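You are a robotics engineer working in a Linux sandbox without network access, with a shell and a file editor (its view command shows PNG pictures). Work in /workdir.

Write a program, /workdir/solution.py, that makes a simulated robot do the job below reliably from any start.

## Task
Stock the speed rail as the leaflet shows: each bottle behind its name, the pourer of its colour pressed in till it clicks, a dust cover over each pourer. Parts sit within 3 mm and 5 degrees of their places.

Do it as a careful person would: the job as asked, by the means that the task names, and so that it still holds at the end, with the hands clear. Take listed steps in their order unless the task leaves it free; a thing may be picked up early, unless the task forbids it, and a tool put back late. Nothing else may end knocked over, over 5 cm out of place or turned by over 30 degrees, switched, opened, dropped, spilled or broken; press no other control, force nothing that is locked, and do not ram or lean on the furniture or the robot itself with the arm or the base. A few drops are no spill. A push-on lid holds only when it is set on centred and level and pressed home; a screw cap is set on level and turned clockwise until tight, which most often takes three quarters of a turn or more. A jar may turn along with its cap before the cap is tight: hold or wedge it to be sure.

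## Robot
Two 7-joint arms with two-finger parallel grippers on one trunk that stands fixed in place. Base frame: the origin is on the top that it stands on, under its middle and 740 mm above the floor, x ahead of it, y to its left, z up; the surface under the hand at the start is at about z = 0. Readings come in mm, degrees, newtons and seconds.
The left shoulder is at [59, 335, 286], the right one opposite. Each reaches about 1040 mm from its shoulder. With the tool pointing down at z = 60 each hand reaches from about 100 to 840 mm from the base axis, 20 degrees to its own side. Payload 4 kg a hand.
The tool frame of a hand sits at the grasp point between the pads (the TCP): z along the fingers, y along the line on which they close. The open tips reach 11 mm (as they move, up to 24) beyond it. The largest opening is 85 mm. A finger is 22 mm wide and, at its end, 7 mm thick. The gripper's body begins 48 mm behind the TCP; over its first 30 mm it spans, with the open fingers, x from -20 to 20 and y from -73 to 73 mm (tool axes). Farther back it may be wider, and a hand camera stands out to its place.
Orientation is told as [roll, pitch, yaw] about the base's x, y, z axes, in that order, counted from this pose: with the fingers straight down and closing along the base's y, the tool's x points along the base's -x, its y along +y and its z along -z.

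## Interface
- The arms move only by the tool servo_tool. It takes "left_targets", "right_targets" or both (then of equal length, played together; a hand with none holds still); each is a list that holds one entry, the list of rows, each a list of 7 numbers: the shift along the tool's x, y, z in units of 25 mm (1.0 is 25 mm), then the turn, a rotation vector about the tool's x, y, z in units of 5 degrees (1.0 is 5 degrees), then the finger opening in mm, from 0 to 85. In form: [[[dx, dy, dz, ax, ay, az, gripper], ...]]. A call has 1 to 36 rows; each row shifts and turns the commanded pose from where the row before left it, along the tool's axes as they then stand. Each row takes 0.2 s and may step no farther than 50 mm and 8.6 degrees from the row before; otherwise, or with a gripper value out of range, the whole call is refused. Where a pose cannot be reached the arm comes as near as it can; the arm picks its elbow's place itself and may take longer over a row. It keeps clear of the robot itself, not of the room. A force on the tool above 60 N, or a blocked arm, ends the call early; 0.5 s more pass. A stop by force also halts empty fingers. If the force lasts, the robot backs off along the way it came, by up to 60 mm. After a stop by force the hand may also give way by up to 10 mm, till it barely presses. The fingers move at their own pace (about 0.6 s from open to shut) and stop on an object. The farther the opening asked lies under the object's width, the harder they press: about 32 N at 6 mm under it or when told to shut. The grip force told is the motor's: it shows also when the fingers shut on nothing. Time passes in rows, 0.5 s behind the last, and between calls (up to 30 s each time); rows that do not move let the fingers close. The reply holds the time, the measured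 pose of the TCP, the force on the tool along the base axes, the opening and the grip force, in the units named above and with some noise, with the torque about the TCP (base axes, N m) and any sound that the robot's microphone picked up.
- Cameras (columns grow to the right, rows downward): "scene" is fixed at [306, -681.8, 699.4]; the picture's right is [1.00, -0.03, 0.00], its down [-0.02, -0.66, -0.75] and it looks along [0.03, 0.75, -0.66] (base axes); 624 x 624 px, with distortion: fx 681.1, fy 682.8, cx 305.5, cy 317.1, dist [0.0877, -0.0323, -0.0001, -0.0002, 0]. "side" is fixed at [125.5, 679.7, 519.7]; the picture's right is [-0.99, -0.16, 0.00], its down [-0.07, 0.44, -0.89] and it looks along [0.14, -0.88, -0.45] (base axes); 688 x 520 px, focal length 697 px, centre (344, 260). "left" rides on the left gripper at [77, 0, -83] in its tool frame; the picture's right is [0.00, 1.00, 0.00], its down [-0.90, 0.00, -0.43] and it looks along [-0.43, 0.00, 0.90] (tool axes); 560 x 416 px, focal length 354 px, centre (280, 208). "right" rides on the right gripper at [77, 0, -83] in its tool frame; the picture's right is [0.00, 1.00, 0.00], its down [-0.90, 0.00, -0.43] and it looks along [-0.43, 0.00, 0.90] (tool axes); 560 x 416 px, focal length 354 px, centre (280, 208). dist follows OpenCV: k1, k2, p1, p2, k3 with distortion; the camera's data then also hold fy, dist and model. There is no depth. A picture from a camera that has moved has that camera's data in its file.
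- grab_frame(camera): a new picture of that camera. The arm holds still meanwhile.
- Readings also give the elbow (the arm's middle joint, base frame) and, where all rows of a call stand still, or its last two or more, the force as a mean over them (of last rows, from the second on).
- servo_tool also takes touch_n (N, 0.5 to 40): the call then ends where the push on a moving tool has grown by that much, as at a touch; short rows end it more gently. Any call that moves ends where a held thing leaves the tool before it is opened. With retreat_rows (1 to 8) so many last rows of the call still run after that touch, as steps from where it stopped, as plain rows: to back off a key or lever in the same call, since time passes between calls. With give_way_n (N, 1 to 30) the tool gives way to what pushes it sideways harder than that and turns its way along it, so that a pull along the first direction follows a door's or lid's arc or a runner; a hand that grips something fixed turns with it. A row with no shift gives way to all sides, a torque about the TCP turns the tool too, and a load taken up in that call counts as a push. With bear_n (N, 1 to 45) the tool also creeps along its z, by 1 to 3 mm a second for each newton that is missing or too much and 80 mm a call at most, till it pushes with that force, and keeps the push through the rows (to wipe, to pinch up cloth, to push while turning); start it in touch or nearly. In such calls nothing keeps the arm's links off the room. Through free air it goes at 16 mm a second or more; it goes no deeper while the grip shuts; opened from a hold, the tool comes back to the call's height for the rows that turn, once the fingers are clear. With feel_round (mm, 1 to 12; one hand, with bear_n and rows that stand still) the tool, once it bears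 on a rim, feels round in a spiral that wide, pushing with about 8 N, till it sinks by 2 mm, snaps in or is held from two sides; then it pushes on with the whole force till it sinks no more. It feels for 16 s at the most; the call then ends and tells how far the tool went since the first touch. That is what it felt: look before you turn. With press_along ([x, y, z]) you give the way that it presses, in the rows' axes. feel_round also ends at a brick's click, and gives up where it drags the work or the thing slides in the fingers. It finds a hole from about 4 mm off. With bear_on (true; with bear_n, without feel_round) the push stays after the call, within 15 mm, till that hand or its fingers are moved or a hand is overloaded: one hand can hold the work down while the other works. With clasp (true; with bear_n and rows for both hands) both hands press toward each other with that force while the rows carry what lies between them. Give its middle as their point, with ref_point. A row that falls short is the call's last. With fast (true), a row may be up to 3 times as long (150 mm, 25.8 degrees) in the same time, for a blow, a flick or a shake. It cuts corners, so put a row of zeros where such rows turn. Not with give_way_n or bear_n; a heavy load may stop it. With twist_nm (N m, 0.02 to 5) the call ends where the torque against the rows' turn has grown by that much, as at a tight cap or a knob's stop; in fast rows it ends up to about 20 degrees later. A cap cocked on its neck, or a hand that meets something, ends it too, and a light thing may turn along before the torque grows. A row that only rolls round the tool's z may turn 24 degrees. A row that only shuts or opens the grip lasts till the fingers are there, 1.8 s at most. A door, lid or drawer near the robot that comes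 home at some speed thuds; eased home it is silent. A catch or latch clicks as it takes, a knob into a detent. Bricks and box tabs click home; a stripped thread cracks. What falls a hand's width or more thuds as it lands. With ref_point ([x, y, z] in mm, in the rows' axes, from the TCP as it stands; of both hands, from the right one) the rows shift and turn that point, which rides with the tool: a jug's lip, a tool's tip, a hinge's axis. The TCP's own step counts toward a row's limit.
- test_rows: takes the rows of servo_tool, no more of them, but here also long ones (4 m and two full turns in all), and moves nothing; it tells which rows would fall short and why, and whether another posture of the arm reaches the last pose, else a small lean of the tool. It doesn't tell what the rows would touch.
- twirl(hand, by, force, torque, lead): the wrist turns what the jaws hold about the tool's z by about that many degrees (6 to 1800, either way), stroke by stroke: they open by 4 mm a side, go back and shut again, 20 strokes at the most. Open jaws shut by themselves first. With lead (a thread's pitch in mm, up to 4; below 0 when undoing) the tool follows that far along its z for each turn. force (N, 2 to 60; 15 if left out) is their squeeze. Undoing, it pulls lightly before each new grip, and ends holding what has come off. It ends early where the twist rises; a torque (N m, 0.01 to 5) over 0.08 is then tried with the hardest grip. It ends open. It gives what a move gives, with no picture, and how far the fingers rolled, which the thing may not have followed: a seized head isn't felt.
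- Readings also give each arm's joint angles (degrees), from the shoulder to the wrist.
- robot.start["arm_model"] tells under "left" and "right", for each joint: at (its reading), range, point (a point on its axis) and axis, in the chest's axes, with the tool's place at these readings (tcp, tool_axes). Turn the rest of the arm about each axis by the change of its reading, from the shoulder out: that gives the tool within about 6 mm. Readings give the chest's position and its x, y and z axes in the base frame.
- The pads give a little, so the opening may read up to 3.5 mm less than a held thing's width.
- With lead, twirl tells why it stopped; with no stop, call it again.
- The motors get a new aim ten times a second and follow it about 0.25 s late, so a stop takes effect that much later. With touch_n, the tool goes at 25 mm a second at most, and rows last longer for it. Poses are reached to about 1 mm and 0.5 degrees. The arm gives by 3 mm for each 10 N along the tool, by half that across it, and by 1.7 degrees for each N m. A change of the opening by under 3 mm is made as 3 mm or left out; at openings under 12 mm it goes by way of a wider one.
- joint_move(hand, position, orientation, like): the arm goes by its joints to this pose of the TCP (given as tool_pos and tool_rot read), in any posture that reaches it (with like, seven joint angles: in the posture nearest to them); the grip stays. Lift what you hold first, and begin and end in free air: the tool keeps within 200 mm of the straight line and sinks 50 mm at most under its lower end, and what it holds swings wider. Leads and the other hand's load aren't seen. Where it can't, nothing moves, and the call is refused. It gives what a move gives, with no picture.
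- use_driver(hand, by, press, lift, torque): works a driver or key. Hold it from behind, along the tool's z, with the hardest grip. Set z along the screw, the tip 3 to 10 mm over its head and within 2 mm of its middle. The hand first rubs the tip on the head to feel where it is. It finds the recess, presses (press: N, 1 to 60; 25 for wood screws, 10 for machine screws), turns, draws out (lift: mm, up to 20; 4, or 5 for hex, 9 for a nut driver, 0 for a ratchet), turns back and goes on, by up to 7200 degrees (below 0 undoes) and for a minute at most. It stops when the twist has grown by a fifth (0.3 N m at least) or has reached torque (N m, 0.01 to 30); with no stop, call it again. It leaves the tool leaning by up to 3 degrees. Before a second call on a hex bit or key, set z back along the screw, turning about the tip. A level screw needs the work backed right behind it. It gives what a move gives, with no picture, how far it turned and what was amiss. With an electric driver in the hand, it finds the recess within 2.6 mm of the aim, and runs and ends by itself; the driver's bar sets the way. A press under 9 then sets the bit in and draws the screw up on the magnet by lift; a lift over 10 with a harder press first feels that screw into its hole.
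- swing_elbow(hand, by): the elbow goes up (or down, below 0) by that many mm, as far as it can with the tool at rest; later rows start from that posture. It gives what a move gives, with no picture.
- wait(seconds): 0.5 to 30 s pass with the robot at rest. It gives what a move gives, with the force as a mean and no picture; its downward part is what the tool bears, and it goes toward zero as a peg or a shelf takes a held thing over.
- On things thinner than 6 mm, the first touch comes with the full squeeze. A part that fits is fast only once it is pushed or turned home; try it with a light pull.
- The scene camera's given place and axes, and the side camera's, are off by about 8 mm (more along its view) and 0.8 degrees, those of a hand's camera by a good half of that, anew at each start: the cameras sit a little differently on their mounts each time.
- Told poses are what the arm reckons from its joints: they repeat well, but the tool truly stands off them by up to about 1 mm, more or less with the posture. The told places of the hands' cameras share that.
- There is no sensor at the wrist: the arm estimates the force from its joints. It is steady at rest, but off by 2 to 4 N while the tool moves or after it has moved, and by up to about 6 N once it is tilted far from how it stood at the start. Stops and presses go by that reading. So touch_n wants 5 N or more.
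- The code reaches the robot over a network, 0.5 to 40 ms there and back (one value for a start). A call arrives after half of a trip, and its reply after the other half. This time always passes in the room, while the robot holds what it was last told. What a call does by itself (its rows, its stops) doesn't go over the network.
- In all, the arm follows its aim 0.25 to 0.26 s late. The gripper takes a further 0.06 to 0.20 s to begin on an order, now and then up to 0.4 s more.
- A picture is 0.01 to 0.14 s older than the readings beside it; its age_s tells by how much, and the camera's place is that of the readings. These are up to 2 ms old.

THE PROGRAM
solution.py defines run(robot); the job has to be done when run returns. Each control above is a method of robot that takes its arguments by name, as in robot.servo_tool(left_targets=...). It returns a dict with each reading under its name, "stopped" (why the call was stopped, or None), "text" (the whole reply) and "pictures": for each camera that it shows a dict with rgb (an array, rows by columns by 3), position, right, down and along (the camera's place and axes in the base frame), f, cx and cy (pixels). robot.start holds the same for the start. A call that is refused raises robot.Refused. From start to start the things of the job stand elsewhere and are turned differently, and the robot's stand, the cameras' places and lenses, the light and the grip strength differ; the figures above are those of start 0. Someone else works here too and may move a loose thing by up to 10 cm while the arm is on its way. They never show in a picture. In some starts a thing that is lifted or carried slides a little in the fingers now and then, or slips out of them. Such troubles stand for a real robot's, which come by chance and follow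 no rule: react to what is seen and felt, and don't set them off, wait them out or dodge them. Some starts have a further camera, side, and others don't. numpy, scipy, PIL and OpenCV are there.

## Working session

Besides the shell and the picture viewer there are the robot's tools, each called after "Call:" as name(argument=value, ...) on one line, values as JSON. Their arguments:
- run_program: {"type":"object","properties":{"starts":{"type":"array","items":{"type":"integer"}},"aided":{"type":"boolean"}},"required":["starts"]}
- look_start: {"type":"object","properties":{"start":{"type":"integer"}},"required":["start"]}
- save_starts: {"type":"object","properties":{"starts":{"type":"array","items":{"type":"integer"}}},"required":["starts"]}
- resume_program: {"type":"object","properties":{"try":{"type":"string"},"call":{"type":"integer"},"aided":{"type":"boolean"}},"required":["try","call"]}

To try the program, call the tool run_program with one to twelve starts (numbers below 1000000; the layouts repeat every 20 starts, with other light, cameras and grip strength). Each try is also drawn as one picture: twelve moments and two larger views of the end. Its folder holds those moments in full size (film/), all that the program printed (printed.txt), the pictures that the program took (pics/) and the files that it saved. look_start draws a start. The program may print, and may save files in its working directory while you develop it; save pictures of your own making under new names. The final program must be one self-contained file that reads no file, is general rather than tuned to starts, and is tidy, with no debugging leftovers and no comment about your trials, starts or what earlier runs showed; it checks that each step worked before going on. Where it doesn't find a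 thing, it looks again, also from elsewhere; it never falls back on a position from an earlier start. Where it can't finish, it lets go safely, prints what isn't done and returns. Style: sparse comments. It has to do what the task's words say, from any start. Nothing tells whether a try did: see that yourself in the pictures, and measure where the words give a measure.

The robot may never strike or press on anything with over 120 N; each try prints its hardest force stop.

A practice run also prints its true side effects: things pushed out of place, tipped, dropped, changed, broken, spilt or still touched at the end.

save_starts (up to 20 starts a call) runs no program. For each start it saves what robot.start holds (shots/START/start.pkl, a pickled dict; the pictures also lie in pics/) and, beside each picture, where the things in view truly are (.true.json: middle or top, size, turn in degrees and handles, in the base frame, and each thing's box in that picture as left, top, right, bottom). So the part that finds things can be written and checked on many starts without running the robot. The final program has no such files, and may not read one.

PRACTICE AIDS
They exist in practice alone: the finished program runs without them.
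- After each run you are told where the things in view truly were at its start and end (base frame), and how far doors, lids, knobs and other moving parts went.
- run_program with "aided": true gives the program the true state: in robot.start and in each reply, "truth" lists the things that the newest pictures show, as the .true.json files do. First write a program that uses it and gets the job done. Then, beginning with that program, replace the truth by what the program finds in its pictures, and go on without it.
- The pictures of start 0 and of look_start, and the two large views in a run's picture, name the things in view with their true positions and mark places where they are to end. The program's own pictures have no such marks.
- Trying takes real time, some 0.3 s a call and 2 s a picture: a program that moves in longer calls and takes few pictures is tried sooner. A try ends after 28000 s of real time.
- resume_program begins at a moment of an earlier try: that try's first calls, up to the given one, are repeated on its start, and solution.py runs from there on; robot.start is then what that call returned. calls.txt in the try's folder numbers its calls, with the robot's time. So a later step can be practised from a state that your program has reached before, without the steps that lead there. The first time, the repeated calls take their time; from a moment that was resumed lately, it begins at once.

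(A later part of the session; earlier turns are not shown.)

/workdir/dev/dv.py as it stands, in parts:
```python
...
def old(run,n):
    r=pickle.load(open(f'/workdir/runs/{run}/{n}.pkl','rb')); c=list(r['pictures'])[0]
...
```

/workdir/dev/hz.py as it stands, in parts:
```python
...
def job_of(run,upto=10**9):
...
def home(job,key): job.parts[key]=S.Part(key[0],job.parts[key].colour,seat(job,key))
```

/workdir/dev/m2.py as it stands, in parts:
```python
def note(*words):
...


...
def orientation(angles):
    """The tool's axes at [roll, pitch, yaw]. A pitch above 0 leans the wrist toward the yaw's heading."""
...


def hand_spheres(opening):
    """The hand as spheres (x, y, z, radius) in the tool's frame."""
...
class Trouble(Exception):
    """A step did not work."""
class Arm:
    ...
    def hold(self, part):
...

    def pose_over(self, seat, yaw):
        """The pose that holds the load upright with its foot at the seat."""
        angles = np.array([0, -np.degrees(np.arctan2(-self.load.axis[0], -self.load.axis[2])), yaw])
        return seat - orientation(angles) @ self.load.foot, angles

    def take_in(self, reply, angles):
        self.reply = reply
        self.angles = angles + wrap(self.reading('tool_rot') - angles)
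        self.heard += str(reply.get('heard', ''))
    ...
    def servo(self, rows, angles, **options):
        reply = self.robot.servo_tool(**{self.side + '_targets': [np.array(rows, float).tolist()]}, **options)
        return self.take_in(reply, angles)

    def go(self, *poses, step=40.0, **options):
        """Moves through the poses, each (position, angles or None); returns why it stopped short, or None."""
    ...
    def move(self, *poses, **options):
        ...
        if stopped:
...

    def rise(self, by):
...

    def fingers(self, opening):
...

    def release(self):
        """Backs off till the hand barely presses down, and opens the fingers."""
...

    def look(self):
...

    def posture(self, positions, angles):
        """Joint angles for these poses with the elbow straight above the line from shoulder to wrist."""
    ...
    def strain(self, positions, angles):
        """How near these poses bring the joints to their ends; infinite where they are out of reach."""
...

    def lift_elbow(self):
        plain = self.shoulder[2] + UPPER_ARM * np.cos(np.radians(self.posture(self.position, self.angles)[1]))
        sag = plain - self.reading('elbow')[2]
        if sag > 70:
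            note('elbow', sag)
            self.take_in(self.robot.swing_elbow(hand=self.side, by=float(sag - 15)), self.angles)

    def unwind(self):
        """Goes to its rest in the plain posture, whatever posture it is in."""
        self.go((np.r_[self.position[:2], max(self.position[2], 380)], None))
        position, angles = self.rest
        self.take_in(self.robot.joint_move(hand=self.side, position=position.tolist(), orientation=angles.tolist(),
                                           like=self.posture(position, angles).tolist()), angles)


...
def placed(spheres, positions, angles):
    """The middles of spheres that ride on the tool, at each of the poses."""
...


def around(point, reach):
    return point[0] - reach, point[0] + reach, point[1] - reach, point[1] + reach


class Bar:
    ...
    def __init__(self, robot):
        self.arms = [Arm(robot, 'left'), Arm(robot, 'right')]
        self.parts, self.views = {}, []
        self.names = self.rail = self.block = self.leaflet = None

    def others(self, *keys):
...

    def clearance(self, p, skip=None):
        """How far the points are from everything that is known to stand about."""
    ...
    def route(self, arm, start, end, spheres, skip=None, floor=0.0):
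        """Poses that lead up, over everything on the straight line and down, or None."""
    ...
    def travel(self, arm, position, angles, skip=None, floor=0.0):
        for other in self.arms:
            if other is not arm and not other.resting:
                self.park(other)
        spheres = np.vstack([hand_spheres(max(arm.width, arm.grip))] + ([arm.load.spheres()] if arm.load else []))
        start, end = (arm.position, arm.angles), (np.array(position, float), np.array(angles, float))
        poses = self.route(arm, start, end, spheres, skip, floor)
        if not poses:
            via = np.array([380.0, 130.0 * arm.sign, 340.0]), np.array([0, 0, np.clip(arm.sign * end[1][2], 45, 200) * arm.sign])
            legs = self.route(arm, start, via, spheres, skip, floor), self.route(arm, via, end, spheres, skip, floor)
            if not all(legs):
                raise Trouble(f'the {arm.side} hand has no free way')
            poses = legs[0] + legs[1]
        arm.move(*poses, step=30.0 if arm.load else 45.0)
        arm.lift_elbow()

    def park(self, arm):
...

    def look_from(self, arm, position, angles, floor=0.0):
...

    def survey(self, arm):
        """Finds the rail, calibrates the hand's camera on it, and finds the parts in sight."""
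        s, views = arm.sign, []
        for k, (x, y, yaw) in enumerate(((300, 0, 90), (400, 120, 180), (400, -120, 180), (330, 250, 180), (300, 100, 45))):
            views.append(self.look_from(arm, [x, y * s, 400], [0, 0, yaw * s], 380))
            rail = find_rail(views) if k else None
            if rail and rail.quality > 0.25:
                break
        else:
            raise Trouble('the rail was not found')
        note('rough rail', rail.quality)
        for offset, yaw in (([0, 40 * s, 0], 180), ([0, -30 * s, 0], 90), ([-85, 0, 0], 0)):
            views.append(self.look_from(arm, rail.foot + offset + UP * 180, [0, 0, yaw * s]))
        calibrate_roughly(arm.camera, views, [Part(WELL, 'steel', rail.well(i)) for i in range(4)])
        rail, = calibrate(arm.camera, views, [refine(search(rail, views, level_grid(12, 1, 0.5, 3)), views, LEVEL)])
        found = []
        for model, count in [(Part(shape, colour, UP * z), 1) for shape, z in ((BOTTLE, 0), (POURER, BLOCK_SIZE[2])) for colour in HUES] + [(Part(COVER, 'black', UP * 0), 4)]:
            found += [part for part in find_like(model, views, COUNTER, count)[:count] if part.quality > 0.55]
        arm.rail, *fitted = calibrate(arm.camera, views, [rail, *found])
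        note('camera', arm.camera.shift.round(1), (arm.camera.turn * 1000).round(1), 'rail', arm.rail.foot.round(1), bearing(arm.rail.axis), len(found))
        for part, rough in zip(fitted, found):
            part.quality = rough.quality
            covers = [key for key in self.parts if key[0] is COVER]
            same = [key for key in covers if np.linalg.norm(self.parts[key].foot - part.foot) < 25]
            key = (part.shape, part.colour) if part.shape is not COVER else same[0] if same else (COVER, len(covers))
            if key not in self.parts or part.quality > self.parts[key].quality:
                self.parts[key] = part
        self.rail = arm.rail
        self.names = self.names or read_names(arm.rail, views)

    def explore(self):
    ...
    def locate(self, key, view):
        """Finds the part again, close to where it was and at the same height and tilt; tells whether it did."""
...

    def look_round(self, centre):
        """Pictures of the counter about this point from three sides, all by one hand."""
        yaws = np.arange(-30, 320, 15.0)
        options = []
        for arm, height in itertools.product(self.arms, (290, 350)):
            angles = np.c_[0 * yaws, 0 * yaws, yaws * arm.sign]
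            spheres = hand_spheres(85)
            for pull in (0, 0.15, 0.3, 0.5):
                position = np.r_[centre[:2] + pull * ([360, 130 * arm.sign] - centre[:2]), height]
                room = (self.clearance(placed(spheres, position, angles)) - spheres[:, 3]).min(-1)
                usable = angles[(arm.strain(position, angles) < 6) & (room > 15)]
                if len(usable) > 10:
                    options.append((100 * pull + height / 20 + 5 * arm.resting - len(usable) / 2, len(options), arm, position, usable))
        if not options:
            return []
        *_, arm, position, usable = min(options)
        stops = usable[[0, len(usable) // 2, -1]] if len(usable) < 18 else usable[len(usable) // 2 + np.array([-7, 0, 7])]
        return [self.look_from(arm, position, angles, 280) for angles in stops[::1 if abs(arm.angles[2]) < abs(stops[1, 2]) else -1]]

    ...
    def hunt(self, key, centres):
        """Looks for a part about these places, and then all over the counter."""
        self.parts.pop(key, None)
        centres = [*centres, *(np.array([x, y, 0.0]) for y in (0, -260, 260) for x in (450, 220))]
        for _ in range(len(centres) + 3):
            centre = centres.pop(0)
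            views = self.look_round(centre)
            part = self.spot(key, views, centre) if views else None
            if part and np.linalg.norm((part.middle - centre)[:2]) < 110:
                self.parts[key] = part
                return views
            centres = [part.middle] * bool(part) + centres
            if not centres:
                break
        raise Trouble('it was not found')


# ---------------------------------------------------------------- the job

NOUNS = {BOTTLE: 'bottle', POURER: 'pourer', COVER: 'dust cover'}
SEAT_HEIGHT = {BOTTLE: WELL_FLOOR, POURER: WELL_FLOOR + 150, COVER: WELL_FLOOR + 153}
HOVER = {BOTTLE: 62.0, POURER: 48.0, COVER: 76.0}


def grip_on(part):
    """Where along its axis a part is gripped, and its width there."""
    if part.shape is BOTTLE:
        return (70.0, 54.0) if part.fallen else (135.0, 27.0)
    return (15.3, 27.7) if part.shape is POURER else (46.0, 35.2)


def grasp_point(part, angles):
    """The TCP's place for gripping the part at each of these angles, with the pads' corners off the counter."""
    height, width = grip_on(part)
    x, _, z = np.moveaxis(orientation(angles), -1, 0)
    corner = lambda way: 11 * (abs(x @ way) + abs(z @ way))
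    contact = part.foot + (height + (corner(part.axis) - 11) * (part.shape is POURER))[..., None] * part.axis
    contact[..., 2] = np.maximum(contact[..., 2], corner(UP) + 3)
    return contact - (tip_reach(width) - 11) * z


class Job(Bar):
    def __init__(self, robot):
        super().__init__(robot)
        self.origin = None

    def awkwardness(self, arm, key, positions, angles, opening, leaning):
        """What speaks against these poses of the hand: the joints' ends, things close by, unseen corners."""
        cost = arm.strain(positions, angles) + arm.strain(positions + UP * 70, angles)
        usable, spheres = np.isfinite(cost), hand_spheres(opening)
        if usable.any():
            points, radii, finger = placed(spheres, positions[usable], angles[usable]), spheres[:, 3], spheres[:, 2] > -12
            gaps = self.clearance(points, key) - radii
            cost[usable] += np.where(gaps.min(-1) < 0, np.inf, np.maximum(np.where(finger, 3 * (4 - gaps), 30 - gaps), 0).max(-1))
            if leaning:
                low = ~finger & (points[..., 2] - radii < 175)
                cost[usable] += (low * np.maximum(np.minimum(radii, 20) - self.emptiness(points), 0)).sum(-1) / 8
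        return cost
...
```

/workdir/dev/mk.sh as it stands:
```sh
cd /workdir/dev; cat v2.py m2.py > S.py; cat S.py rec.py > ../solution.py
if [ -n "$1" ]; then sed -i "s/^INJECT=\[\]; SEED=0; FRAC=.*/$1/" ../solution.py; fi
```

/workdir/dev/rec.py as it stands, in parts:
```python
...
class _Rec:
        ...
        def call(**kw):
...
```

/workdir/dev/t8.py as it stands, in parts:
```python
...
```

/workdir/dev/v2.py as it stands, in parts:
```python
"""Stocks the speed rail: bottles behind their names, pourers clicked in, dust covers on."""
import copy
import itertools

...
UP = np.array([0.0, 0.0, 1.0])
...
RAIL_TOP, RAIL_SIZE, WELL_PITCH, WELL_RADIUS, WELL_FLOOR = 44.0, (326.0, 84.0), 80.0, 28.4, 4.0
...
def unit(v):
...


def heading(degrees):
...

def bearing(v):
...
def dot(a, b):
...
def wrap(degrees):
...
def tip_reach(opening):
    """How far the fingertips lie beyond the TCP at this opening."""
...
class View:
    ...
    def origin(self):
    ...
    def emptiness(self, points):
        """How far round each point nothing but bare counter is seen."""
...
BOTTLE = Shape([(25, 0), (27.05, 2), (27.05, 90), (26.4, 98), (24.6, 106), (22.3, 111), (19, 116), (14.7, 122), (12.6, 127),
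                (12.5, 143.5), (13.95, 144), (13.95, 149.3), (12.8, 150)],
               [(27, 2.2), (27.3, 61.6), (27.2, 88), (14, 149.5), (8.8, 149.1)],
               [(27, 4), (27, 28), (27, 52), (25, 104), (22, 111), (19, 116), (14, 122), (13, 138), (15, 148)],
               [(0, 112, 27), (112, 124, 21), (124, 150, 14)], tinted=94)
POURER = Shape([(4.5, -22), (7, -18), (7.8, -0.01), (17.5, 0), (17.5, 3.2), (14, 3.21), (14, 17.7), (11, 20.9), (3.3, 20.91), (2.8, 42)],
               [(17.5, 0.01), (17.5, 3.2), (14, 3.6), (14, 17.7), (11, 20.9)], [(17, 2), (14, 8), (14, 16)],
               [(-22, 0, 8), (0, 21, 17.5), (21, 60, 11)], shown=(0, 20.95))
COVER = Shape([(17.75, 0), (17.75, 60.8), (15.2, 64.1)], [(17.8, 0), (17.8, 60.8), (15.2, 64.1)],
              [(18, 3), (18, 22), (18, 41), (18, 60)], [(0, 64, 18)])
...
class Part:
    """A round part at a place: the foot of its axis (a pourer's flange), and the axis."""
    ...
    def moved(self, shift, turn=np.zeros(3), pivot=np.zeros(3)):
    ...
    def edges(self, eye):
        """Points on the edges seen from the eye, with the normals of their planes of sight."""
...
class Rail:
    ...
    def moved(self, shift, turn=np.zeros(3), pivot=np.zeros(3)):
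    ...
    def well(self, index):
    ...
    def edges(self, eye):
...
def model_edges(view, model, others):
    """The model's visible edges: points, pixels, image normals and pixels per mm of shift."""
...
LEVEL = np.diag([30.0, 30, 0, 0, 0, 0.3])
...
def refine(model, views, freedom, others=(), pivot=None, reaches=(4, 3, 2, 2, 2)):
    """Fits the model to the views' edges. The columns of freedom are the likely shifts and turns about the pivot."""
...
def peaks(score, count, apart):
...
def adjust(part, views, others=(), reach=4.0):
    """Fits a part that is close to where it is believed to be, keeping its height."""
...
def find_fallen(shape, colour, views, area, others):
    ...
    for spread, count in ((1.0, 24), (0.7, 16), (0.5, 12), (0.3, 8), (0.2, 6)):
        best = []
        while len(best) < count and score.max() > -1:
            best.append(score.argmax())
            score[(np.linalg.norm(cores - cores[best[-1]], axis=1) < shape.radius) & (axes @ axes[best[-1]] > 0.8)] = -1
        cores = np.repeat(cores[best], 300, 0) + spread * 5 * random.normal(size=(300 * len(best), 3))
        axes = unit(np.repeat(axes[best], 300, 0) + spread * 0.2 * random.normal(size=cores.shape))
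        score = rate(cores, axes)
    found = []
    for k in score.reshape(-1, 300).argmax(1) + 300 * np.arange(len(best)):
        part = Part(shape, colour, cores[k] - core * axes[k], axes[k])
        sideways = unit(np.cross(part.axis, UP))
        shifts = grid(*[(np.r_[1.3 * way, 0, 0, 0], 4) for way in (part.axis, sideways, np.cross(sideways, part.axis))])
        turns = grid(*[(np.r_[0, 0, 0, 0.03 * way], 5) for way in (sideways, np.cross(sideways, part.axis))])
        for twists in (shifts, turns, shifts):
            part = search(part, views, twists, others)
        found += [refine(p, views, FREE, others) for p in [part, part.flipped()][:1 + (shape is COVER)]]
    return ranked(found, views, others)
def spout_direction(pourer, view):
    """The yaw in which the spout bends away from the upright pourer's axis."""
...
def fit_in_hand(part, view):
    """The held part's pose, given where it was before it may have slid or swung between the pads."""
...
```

```bash
cd /workdir/dev; cp m2.py m2_old.py; python - <<'EOF'
s=open('m2.py').read()
def rep(a,b,n=1):
    global s
    assert s.count(a)>=1,a
    s=s.replace(a,b)
rep('''    def pose_over(self, seat, yaw):
        """The pose that holds the load upright with its foot at the seat."""
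        angles = np.array([0, -np.degrees(np.arctan2(-self.load.axis[0], -self.load.axis[2])), yaw])
        return seat - orientation(angles) @ self.load.foot, angles

    def take_in(self, reply, angles):
        self.reply = reply
''','''    def call(self, control, angles, **arguments):
        """Works a control that should leave the hand near these angles; returns why it stopped short, or None."""
        try:
            reply = self.reply = getattr(self.robot, control)(**arguments)
        except self.robot.Refused as refusal:
            raise Trouble(f'a move was refused ({refusal})')
''')
rep('''        reply = self.robot.servo_tool(**{self.side + '_targets': [np.array(rows, float).tolist()]}, **options)
        return self.take_in(reply, angles)
''','''        return self.call('servo_tool', angles, **{self.side + '_targets': [np.array(rows, float).tolist()]}, **options)
''')
rep("self.take_in(self.robot.swing_elbow(hand=self.side, by=float(sag - 15)), self.angles)","self.call('swing_elbow', self.angles, hand=self.side, by=float(sag - 15))")
rep('''        self.take_in(self.robot.joint_move(hand=self.side, position=position.tolist(), orientation=angles.tolist(),
                                           like=self.posture(position, angles).tolist()), angles)
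''','''        self.call('joint_move', angles, hand=self.side, position=position.tolist(), orientation=angles.tolist(),
                  like=self.posture(position, angles).tolist())
''')
rep('''            if rail and rail.quality > 0.25:
''','''            if rail:
''')
rep("        note('rough rail', rail.quality)\n","")
rep('''        found = []
        for model, count in''','''        if refine(rail, views, LEVEL).quality < 0.5:
            raise Trouble("the rail's wells were not found")
        note('wells', refine(rail, views, LEVEL).quality)
        found = []
        for model, count in''')
rep("            centres = [part.middle] * bool(part) + centres\n","            if part:\n                centres.insert(0, part.middle)\n")
rep('''    def look_round(self, centre):''','''    def refresh(self, view, skip):
        """Keeps up with the loose parts in plain sight, which someone may have moved."""
        for key, part in list(self.parts.items()):
            if key != skip and key not in self.home and not part.fallen:
                if len(model_edges(view, part, self.others(key))[0]) > 0.8 * len(part.edges(view.origin)[0]):
                    self.locate(key, view)

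    def look_round(self, centre):''')
rep("        self.parts, self.views = {}, []\n","        self.parts, self.home, self.views = {}, set(), []\n")
a=s.index('# ---------------------------------------------------------------- the job')
s=s[:a]+'''# ---------------------------------------------------------------- the job

NOUNS = {BOTTLE: 'bottle', POURER: 'pourer', COVER: 'dust cover'}
SEAT_HEIGHT = {BOTTLE: WELL_FLOOR, POURER: WELL_FLOOR + 150, COVER: WELL_FLOOR + 153}
HOVER = {BOTTLE: 66.0, POURER: 48.0, COVER: 76.0}
LIFT = 78.0

# How to move a part: the hand, its angles and opening for taking it, and where, at what yaw and how it is set down.
Plan = collections.namedtuple('Plan', 'arm take opening seat yaw lying')


def grip_on(part):
    """Where along its axis a part is gripped, and its width there."""
    if part.shape is BOTTLE:
        return (70.0, 54.0) if part.fallen else (135.0, 27.0)
    return (15.3, 27.7) if part.shape is POURER else (46.0, 35.2)


def grasp_point(part, angles):
    """The TCP's place for gripping the part at each of these angles, with the pads' corners off the counter."""
    height, width = grip_on(part)
    x, _, z = np.moveaxis(orientation(angles), -1, 0)
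    corner = lambda way: 11 * (abs(x @ way) + abs(z @ way))
    contact = part.foot + (height + (corner(part.axis) - 11) * (part.shape is POURER))[..., None] * part.axis
    contact[..., 2] = np.maximum(contact[..., 2], corner(UP) + 3)
    return contact - (tip_reach(width) - 11) * z


def setting_pose(load, seat, yaw, lying):
    """The hand's pose that has the load upright with its foot at the seat, or level with its middle there."""
    lean = -np.degrees(np.arctan2(-load.axis[0], -load.axis[2]))
    angles = np.stack(np.broadcast_arrays(0.0, lean - lying * np.copysign(90, lean), yaw), -1)
    return seat - orientation(angles) @ (load.middle if lying else load.foot), angles


class Job(Bar):
    def __init__(self, robot):
        super().__init__(robot)
        self.origin = None

    def awkwardness(self, arm, key, positions, angles, opening):
        """What speaks against these poses of the hand: the joints' ends, things close by, unseen corners."""
        cost = arm.strain(positions, angles) + arm.strain(positions + UP * LIFT, angles)
        usable, spheres = np.isfinite(cost), hand_spheres(opening)
        if usable.any():
            points, radii, finger = placed(spheres, positions[usable], angles[usable]), spheres[:, 3], spheres[:, 2] > -12
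            gaps = self.clearance(points, key) - radii
            cost[usable] += np.where(gaps.min(-1) < 0, np.inf, np.maximum(np.where(finger, 3 * (4 - gaps), 30 - gaps), 0).max(-1))
            if self.parts[key].fallen or abs(angles[0, 1]) > 10:
                low = ~finger & (points[..., 2] - radii < 175)
                cost[usable] += (low * np.maximum(np.minimum(radii, 20) - self.emptiness(points), 0)).sum(-1) / 8
        return cost

    def free_spots(self, key, height, reach):
        """Places over the bare counter with the most room round them, up to this reach."""
        spots = np.array([(x, y, 0.0) for x in range(170, 480, 25) for y in range(-400, 401, 25)])
        room = np.min([self.clearance(spots + UP * 200, key) - 30, self.emptiness(spots) + 20, 0 * spots[:, 0] + reach], 0)
        for part in self.others(key):
            room = np.minimum(room, np.linalg.norm((spots - part.middle)[:, :2], axis=1) - 45)
        best = peaks((room + 500 - np.linalg.norm(spots - self.parts[key].foot, axis=1) / 100).reshape(13, -1), 8, 3)
        return np.array([spots.reshape(13, -1, 3)[k] for k in best]) + UP * height

    def ways(self, key, seat):
        """The ways to move the part, best first: a base cost, the hand's lean from its axis, the seats, whether it lies."""
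        shape = key[0]
        if not self.parts[key].fallen:
            return [(abs(lean), lean, seat[None], False) for lean in (0, -15, 15, -28, 28)]
        seats = self.free_spots(key, 0, 70) if shape is BOTTLE else seat[None]
        upright = [(0, lean, seats, False) for lean in (-45, 45, -60, 60, -75, 75) + (-30, 30) * (shape is not BOTTLE)]
        spots = self.free_spots(key, shape.radius, 110)
        return upright + [(45, lean, spots, True) for lean in (-90, 90, -70, 70, -110, 110, -130, 130)]

    def plan(self, key, seat, turn):
        """The least awkward way to bring the part to its seat, turned by so much, or else a step nearer to that."""
        part, options = self.parts[key], []
        width = grip_on(part)[1]
        for (base, lean, seats, lying), arm in itertools.product(self.ways(key, seat), self.arms):
            if options and min(options)[0] < base:
                break
            yaws = np.arange(-120, 391, 15.0) * arm.sign + (bearing(part.axis) % 15 if part.tilt > 6 else 0)
            takes = np.c_[0 * yaws, lean + np.degrees(np.arctan2(heading(yaws) @ part.axis, part.axis[2])), yaws]
            takes = takes[(abs(heading(yaws + 90) @ part.axis) < 0.12) & (abs(takes[:, 1]) < 80)]
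            if not len(takes):
                continue
            grasps, openings = grasp_point(part, takes), width + np.array([22, 9])
            first = np.array([self.awkwardness(arm, key, grasps, takes, opening) for opening in openings]) + [[0], [10]]
            openings, first = openings[first.argmin(0)], first.min(0) + 3 * arm.resting + abs(takes[:, 1]) / 6 * part.fallen
            first += np.minimum(abs(takes - arm.angles).max(1), 8) / 3 + abs(takes[:, 2] - arm.angles[2]) / 60
            if not np.isfinite(first).any():
                continue
            axes = orientation(takes[first.argmin()])
            load = Part(part.shape, part.colour, (part.foot - grasps[first.argmin()]) @ axes, part.axis @ axes)
            feet = np.repeat(seats, len(yaws), 0)
            ends, puts = setting_pose(load, feet, np.tile(yaws + (turn or 0), len(seats)), lying)
            last = self.awkwardness(arm, key, ends, puts, width + 22) + np.linalg.norm(feet - part.foot, axis=1) / 50
            last += lying * 10 * (1 - dot(orientation(puts) @ load.axis, heading(bearing(arm.shoulder - feet))))
            change = puts[:, 2] - takes[:, 2:]
            cost = base + first[:, None] + last + abs(change) / 50 + (0 if turn is None else 60 * (abs(wrap(change - turn)) > 1))
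            for i, j in zip(*np.unravel_index(np.argsort(cost, None)[:12], cost.shape)):
                plan = Plan(arm, takes[i], openings[i], feet[j], puts[j, 2], lying)
                options.append((cost[i, j], len(options), plan, load, (grasps[i], takes[i]), (ends[j] + UP * HOVER[part.shape], puts[j])))
        for cost, _, plan, load, start, end in sorted(options)[:60]:
            if cost < np.inf and self.route(plan.arm, start, end, burdened_hand(width, load), key, start[0][2] + LIFT):
                note('plan', cost, plan.arm.side, start[1], end[1], *([plan.opening, plan.seat, plan.lying] if part.fallen else []))
                return plan
        raise Trouble('no hand has room to take it')

    def approach(self, key, seat):
        """Brings a hand over the part and keeps after it till a picture shows it there; returns the plan."""
        watching = turn = None
        for _ in range(9):
            plan, part = self.plan(key, seat, turn), self.parts[key]
            arm, grasp = plan.arm, grasp_point(part, plan.take)
            arm.grip = plan.opening
            if arm is watching and np.linalg.norm((arm.position - grasp)[:2]) < 8 and abs(arm.angles - plan.take).max() < 6:
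                return plan
            self.travel(arm, np.r_[grasp[:2], part.spheres()[:, 2].max() + 48], plan.take, floor=200)
            view = arm.look()
            watching = arm if self.locate(key, view) else None
            self.refresh(view, key)
            if not watching:
                self.hunt(key, [part.middle])
                turn = None
            elif part.shape is POURER and not part.fallen:
                turn = wrap(bearing(arm.rail.axis) - spout_direction(self.parts[key], view))
        raise Trouble('it does not stay in place')

    def grip(self, arm, key, angles):
        part = self.parts[key]
        grasp = grasp_point(part, angles)
        arm.move((np.r_[grasp[:2], arm.position[2] - 12], angles))
        if arm.go((grasp, None), step=10, touch_n=8) and arm.position[2] > grasp[2] + 3:
            raise Trouble('the fingers met something')
        seen = adjust(part, [arm.look()], self.others(key), 6)
        note('before', seen.foot - part.foot, seen.quality)
        if seen.quality < 0.35:
            raise Trouble('it is no longer between the fingers')
        if np.linalg.norm(grasp_point(seen, angles) - arm.position) > 1.8:
            arm.move((grasp_point(seen, angles), None))
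        arm.fingers(0)
        if abs(arm.width - grip_on(part)[1]) > 3:
            raise Trouble('the fingers did not get it')
        arm.hold(seen)
        arm.load.foot[1] = arm.load.axis[1] = 0
        self.origin = arm.position, arm.angles

    def sight(self, arm, key, seat, below):
        """Looks at the part in the hand and at what it goes onto; returns the seat."""
        view, before = arm.look(), arm.held
        held = fit_in_hand(before, view)
        note('in hand', arm.width, (held.foot - before.foot) @ arm.axes, held.tilt, held.quality)
        if held.quality < 0.35:
            raise Trouble('it has shifted in the fingers')
        arm.hold(held)
        self.parts[key] = held
        if below:
            base = adjust(self.parts[below], [view], self.others(below), 5)
            note('base', base.foot - self.parts[below].foot, base.quality)
            if base.quality > 0.4:
                self.parts[below] = base
            seat = np.r_[self.parts[below].foot[:2], seat[2]]
        return seat

    def set_down(self, arm, key, plan, seat, below):
        """Carries the held part to its seat and lowers it till it rests there."""
        hover, misses = UP * HOVER[key[0]], 0
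        nudges = [(0, 0), (0, 0), (2, 0), (-2, 0), (0, 2), (0, -2)]
        self.travel(arm, *setting_pose(arm.load, seat + hover, plan.yaw, plan.lying), skip=key, floor=arm.position[2] + LIFT)
        for _ in range(len(nudges) + 3):
            seat = self.sight(arm, key, seat, below)
            goal, angles = setting_pose(arm.load, seat, plan.yaw, plan.lying)
            if np.linalg.norm((goal - arm.position)[:2]) < 6 and abs(angles[1] - arm.angles[1]) < 4:
                goal += np.dot(nudges[misses], heading(plan.yaw + np.array([0, 90])))
                arm.move((goal + hover - UP * 12, angles))
                touched = arm.go((goal - UP * 9, None), step=10, touch_n=7)
                note('touch', bool(touched), arm.position - goal)
                if touched and arm.position[2] < goal[2] + 10:
                    self.parts[key] = arm.held if plan.lying else Part(key[0], arm.load.colour, seat)
                    return
                misses += 1
                if misses == len(nudges):
                    break
            arm.move((np.r_[arm.position[:2], max(arm.position[2], (goal + hover)[2])], None), (goal + hover, angles))
        raise Trouble('it does not go in')

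    def press(self, arm):
        for force in (28, 38):
            if 'snap' not in arm.heard:
                arm.go((arm.position - UP * force * 0.8, None), step=2, touch_n=force)
        note('press', arm.heard)
        return 'snap' in arm.heard

    def put(self, key, index):
        """One try at bringing a part to its place, or a step nearer to it; tells whether it is home."""
        shape, colour = key[0], self.names[index]
        place = lambda rail: np.r_[rail.well(index)[:2], SEAT_HEIGHT[shape]]
        plan = self.approach(key, place(self.rail))
        arm, fallen = plan.arm, self.parts[key].fallen
        aside = plan.lying or fallen and shape is BOTTLE
        self.grip(arm, key, plan.take)
        arm.heard = ''
        below = None if aside else {POURER: (BOTTLE, colour), COVER: (POURER, colour)}.get(shape)
        self.set_down(arm, key, plan, plan.seat if aside else place(arm.rail), below)
        clicked = shape is POURER and not fallen and self.press(arm)
        arm.release()
        part = self.parts[key]
        arm.rise(max(50, part.spheres()[:, 2].max() + 48 - arm.position[2]))
        view = arm.look()
        seen = adjust(part, [view], self.others(key))
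        note('placed', seen.foot - part.foot, seen.quality)
        if not clicked and (seen.quality < 0.4 or np.linalg.norm(seen.foot - part.foot) > 3.5):
            raise Trouble('it is not where it was put')
        if seen.quality > 0.4:
            self.parts[key] = seen
        self.refresh(view, key)
        return clicked if shape is POURER else not aside

    def let_go(self, arm):
        """Sets down what the hand holds, where it came from if it can, and draws the hand up."""
        with contextlib.suppress(Trouble):
            if arm.load:
                self.travel(arm, self.origin[0] + UP * 45, self.origin[1], skip=self.moving, floor=arm.position[2] + 30)
        with contextlib.suppress(Trouble):
            if arm.load:
                arm.go((arm.position - UP * (arm.held.spheres()[:, 2].min() + 15), None), step=10, touch_n=7)
        if arm.grip < 10:
            arm.release()
        arm.go((np.r_[arm.position[:2], max(arm.position[2], 280)], None))

    def stock(self, key, index, lost=()):
        """Brings one part to its place, looking for it afresh after each mishap."""
        self.moving, why = key, 'it did not go home'
        self.home.discard(key)
        for _ in range(7):
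            try:
                if lost:
                    self.hunt(key, lost)
                    lost = ()
                if self.put(key, index):
                    return self.home.add(key)
            except Trouble as trouble:
                why = trouble
                note('trouble', trouble)
                if key not in self.parts:
                    break
                busy = [arm for arm in self.arms if not arm.resting]
                for arm in busy:
                    self.let_go(arm)
                lost = [arm.position for arm in busy] or [self.parts[key].middle]
        raise Trouble(why)

    def missing_covers(self):
        """Those covers that a last look from above doesn't show on their pourers."""
        arm = min(self.arms, key=lambda arm: arm.resting)
        missing = {key for key in self.home if key[0] is COVER}
        for side in (-1, 1):
            position = self.rail.foot + side * 60 * self.rail.axis + UP * 290
            view = self.look_from(arm, position, [0, 0, (150 if position[0] < 300 else 180) * arm.sign])
            qualities = {key: adjust(self.parts[key], [view], self.others(key), 5).quality for key in missing}
            note('last look', *qualities.values())
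            missing = {key for key in missing if qualities[key] < 0.4}
        return missing

    def work(self):
        self.explore()
        undone = {}
        steps = [(shape, index) for shape in NOUNS for index in ((0, 2, 1, 3) if shape is BOTTLE else range(4))]
        for shape, index in steps:
            colour = self.names[index]
            if colour not in undone:
                note('==', NOUNS[shape], colour)
                try:
                    self.stock((shape, index if shape is COVER else colour), index)
                except Trouble as trouble:
                    undone[colour] = f'the {colour} place from its {NOUNS[shape]} on: {trouble}'
        for key in self.missing_covers():
            self.stock(key, key[1], [self.parts[key].middle])
        return list(undone.values())


def run(robot):
    job = Job(robot)
    try:
        undone = job.work()
    except Trouble as trouble:
        undone = [f'the whole job: {trouble}']
    for arm in job.arms:
        job.park(arm)
    for line in undone:
        print('Not done:', line)
'''
rep('''def around(point, reach):''','''def burdened_hand(opening, load):
    """The hand's spheres and those of its load, with room for the load to slide."""
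    return np.vstack([hand_spheres(opening)] + ([load.spheres() + [0, 0, 0, 6]] if load else []))


def around(point, reach):''')
rep("spheres = np.vstack([hand_spheres(max(arm.width, arm.grip))] + ([arm.load.spheres()] if arm.load else []))","spheres = burdened_hand(max(arm.width, arm.grip), arm.load)")
rep("        self.origin = None\n","        self.moving = self.origin = None\n")
open('m2.py','w').write(s)
s=open('v2.py').read()
s=s.replace("import copy\n","import collections\nimport contextlib\nimport copy\n")
open('v2.py','w').write(s)
EOF
sh mk.sh; cat > t25.py <<'EOF'
from hz import *
import collections
rng=np.random.default_rng(int(sys.argv[2]));S.note=lambda *a:N.append(a)
C=collections.Counter();N=[];T=[]
for run in sys.argv[1].split(','):
    job,fr,cams=job_of(run)
    for shape in S.NOUNS:
        for i in ((0,2,1,3) if shape is S.BOTTLE else range(4)):
            key=(shape,i if shape is S.COVER else job.names[i]);old=job.parts[key]
            try: job.plan(key,seat(job,key),None)
            except S.Trouble: print('standing fails',run,key[1],S.NOUNS[shape])
            while 1:
                t=rng.uniform();mid=(old.foot*t+seat(job,key)*(1-t))*[1,1,0]+np.r_[rng.normal(size=2)*90,shape.radius-3*(shape is S.POURER)]
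                ax=S.unit(S.heading(rng.uniform(0,360))-S.UP*.18*(shape is S.POURER));p=S.Part(shape,old.colour,mid-shape.middle*ax,ax);sp=p.spheres()
                if mid[0]>60 and (job.clearance(sp[:,:3]*[1,1,0]+S.UP*20,key)>3).all():break
            job.parts[key]=p;t=time.time()
            try:
                pl=job.plan(key,seat(job,key),None);kind='lying' if pl.lying else 'up';c=N[-1][1]
                if pl.lying:
                    ld=job.parts[key];ax=S.orientation(pl.take);load=S.Part(shape,'',(ld.foot-S.grasp_point(ld,pl.take))@ax,ld.axis@ax)
                    pos,an=S.setting_pose(load,pl.seat,pl.yaw,True);R=S.orientation(an);job.parts[key]=S.Part(shape,old.colour,pos+R@load.foot,R@load.axis)
                    try: kind+='>'+('lying' if job.plan(key,seat(job,key),None).lying else 'up')
                    except S.Trouble: kind+='>none'
            except S.Trouble: kind,c='none',0
            T.append(time.time()-t);C[S.NOUNS[shape],kind]+=1
            if kind!='up':print(run,S.NOUNS[shape],mid.round(),round(S.bearing(p.axis)),kind,round(c),round(job.clearance(sp[:,:3]*[1,1,0]+S.UP*20,key).min()))
            home(job,key)
print(sorted(C.items()),np.mean(T),max(T))
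EOF
(python t25.py 012_start32,012_start24,012_start28 0 > /tmp/o1 2>&1 &  python t25.py 012_start34,011_start36,013_start21 1 > /tmp/o2 2>&1; wait); cat /tmp/o1 /tmp/o2
```

```text
012_start32 bottle [340. 197.  27.] -2 none 0 20
012_start32 pourer [ 185. -157.   14.] 84 none 0 10
012_start32 pourer [240. 122.  14.] 24 lying>up 60 14
012_start32 pourer [ 188. -237.   14.] -149 lying>up 66 20
012_start32 pourer [ 179. -148.   14.] 104 lying>up 102 20
012_start32 dust cover [526. 116.  18.] -15 lying>up 111 6
012_start32 dust cover [ 509. -174.   18.] -55 lying>up 112 11
012_start32 dust cover [ 435. -193.   18.] 4 none 0 9
012_start24 bottle [276. -96.  27.] -14 none 0 4
012_start24 pourer [135.  51.  14.] 71 none 0 12
012_start24 pourer [223. -49.  14.] 147 lying>up 92 5
012_start24 dust cover [464. 173.  18.] -1 lying>up 90 12
012_start24 dust cover [385.  77.  18.] -89 none 0 17
012_start28 pourer [451.  98.  14.] 138 lying>up 94 9
012_start28 pourer [435. -86.  14.] 93 none 0 7
012_start28 dust cover [343. 325.  18.] 114 lying>lying 95 20
[(('bottle', 'none'), 2), (('bottle', 'up'), 10), (('dust cover', 'lying>lying'), 1), (('dust cover', 'lying>up'), 3), (('dust cover', 'none'), 2), (('dust cover', 'up'), 6), (('pourer', 'lying>up'), 5), (('pourer', 'none'), 3), (('pourer', 'up'), 4)] 1.1382743981149461 2.110525608062744
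012_start34 bottle [  64. -151.   27.] 161 lying>up 81 20
012_start34 pourer [192. -52.  14.] 83 none 0 6
012_start34 pourer [ 243. -382.   14.] -135 lying>up 91 20
012_start34 dust cover [ 487. -269.   18.] 46 lying>lying 157 14
011_start36 bottle [139. 145.  27.] 180 none 0 7
011_start36 pourer [84. 76. 14.] 77 none 0 7
011_start36 pourer [173. 122.  14.] 135 none 0 7
011_start36 pourer [193.  52.  14.] 90 none 0 7
011_start36 pourer [179. -61.  14.] -67 none 0 13
013_start21 bottle [ 451. -263.   27.] -105 none 0 6
013_start21 pourer [142.  93.  14.] 115 lying>up 69 18
013_start21 pourer [ 219. -248.   14.] 25 none 0 8
013_start21 pourer [ 177. -382.   14.] 126 lying>lying 116 20
013_start21 dust cover [430. -92.  18.] -8 none 0 20
013_start21 dust cover [ 233. -360.   18.] -104 lying>up 89 20
[(('bottle', 'lying>up'), 1), (('bottle', 'none'), 2), (('bottle', 'up'), 9), (('dust cover', 'lying>lying'), 1), (('dust cover', 'lying>up'), 1), (('dust cover', 'none'), 1), (('dust cover', 'up'), 9), (('pourer', 'lying>lying'), 1), (('pourer', 'lying>up'), 2), (('pourer', 'none'), 6), (('pourer', 'up'), 3)] 0.9712424013349745 2.3877265453338623
```

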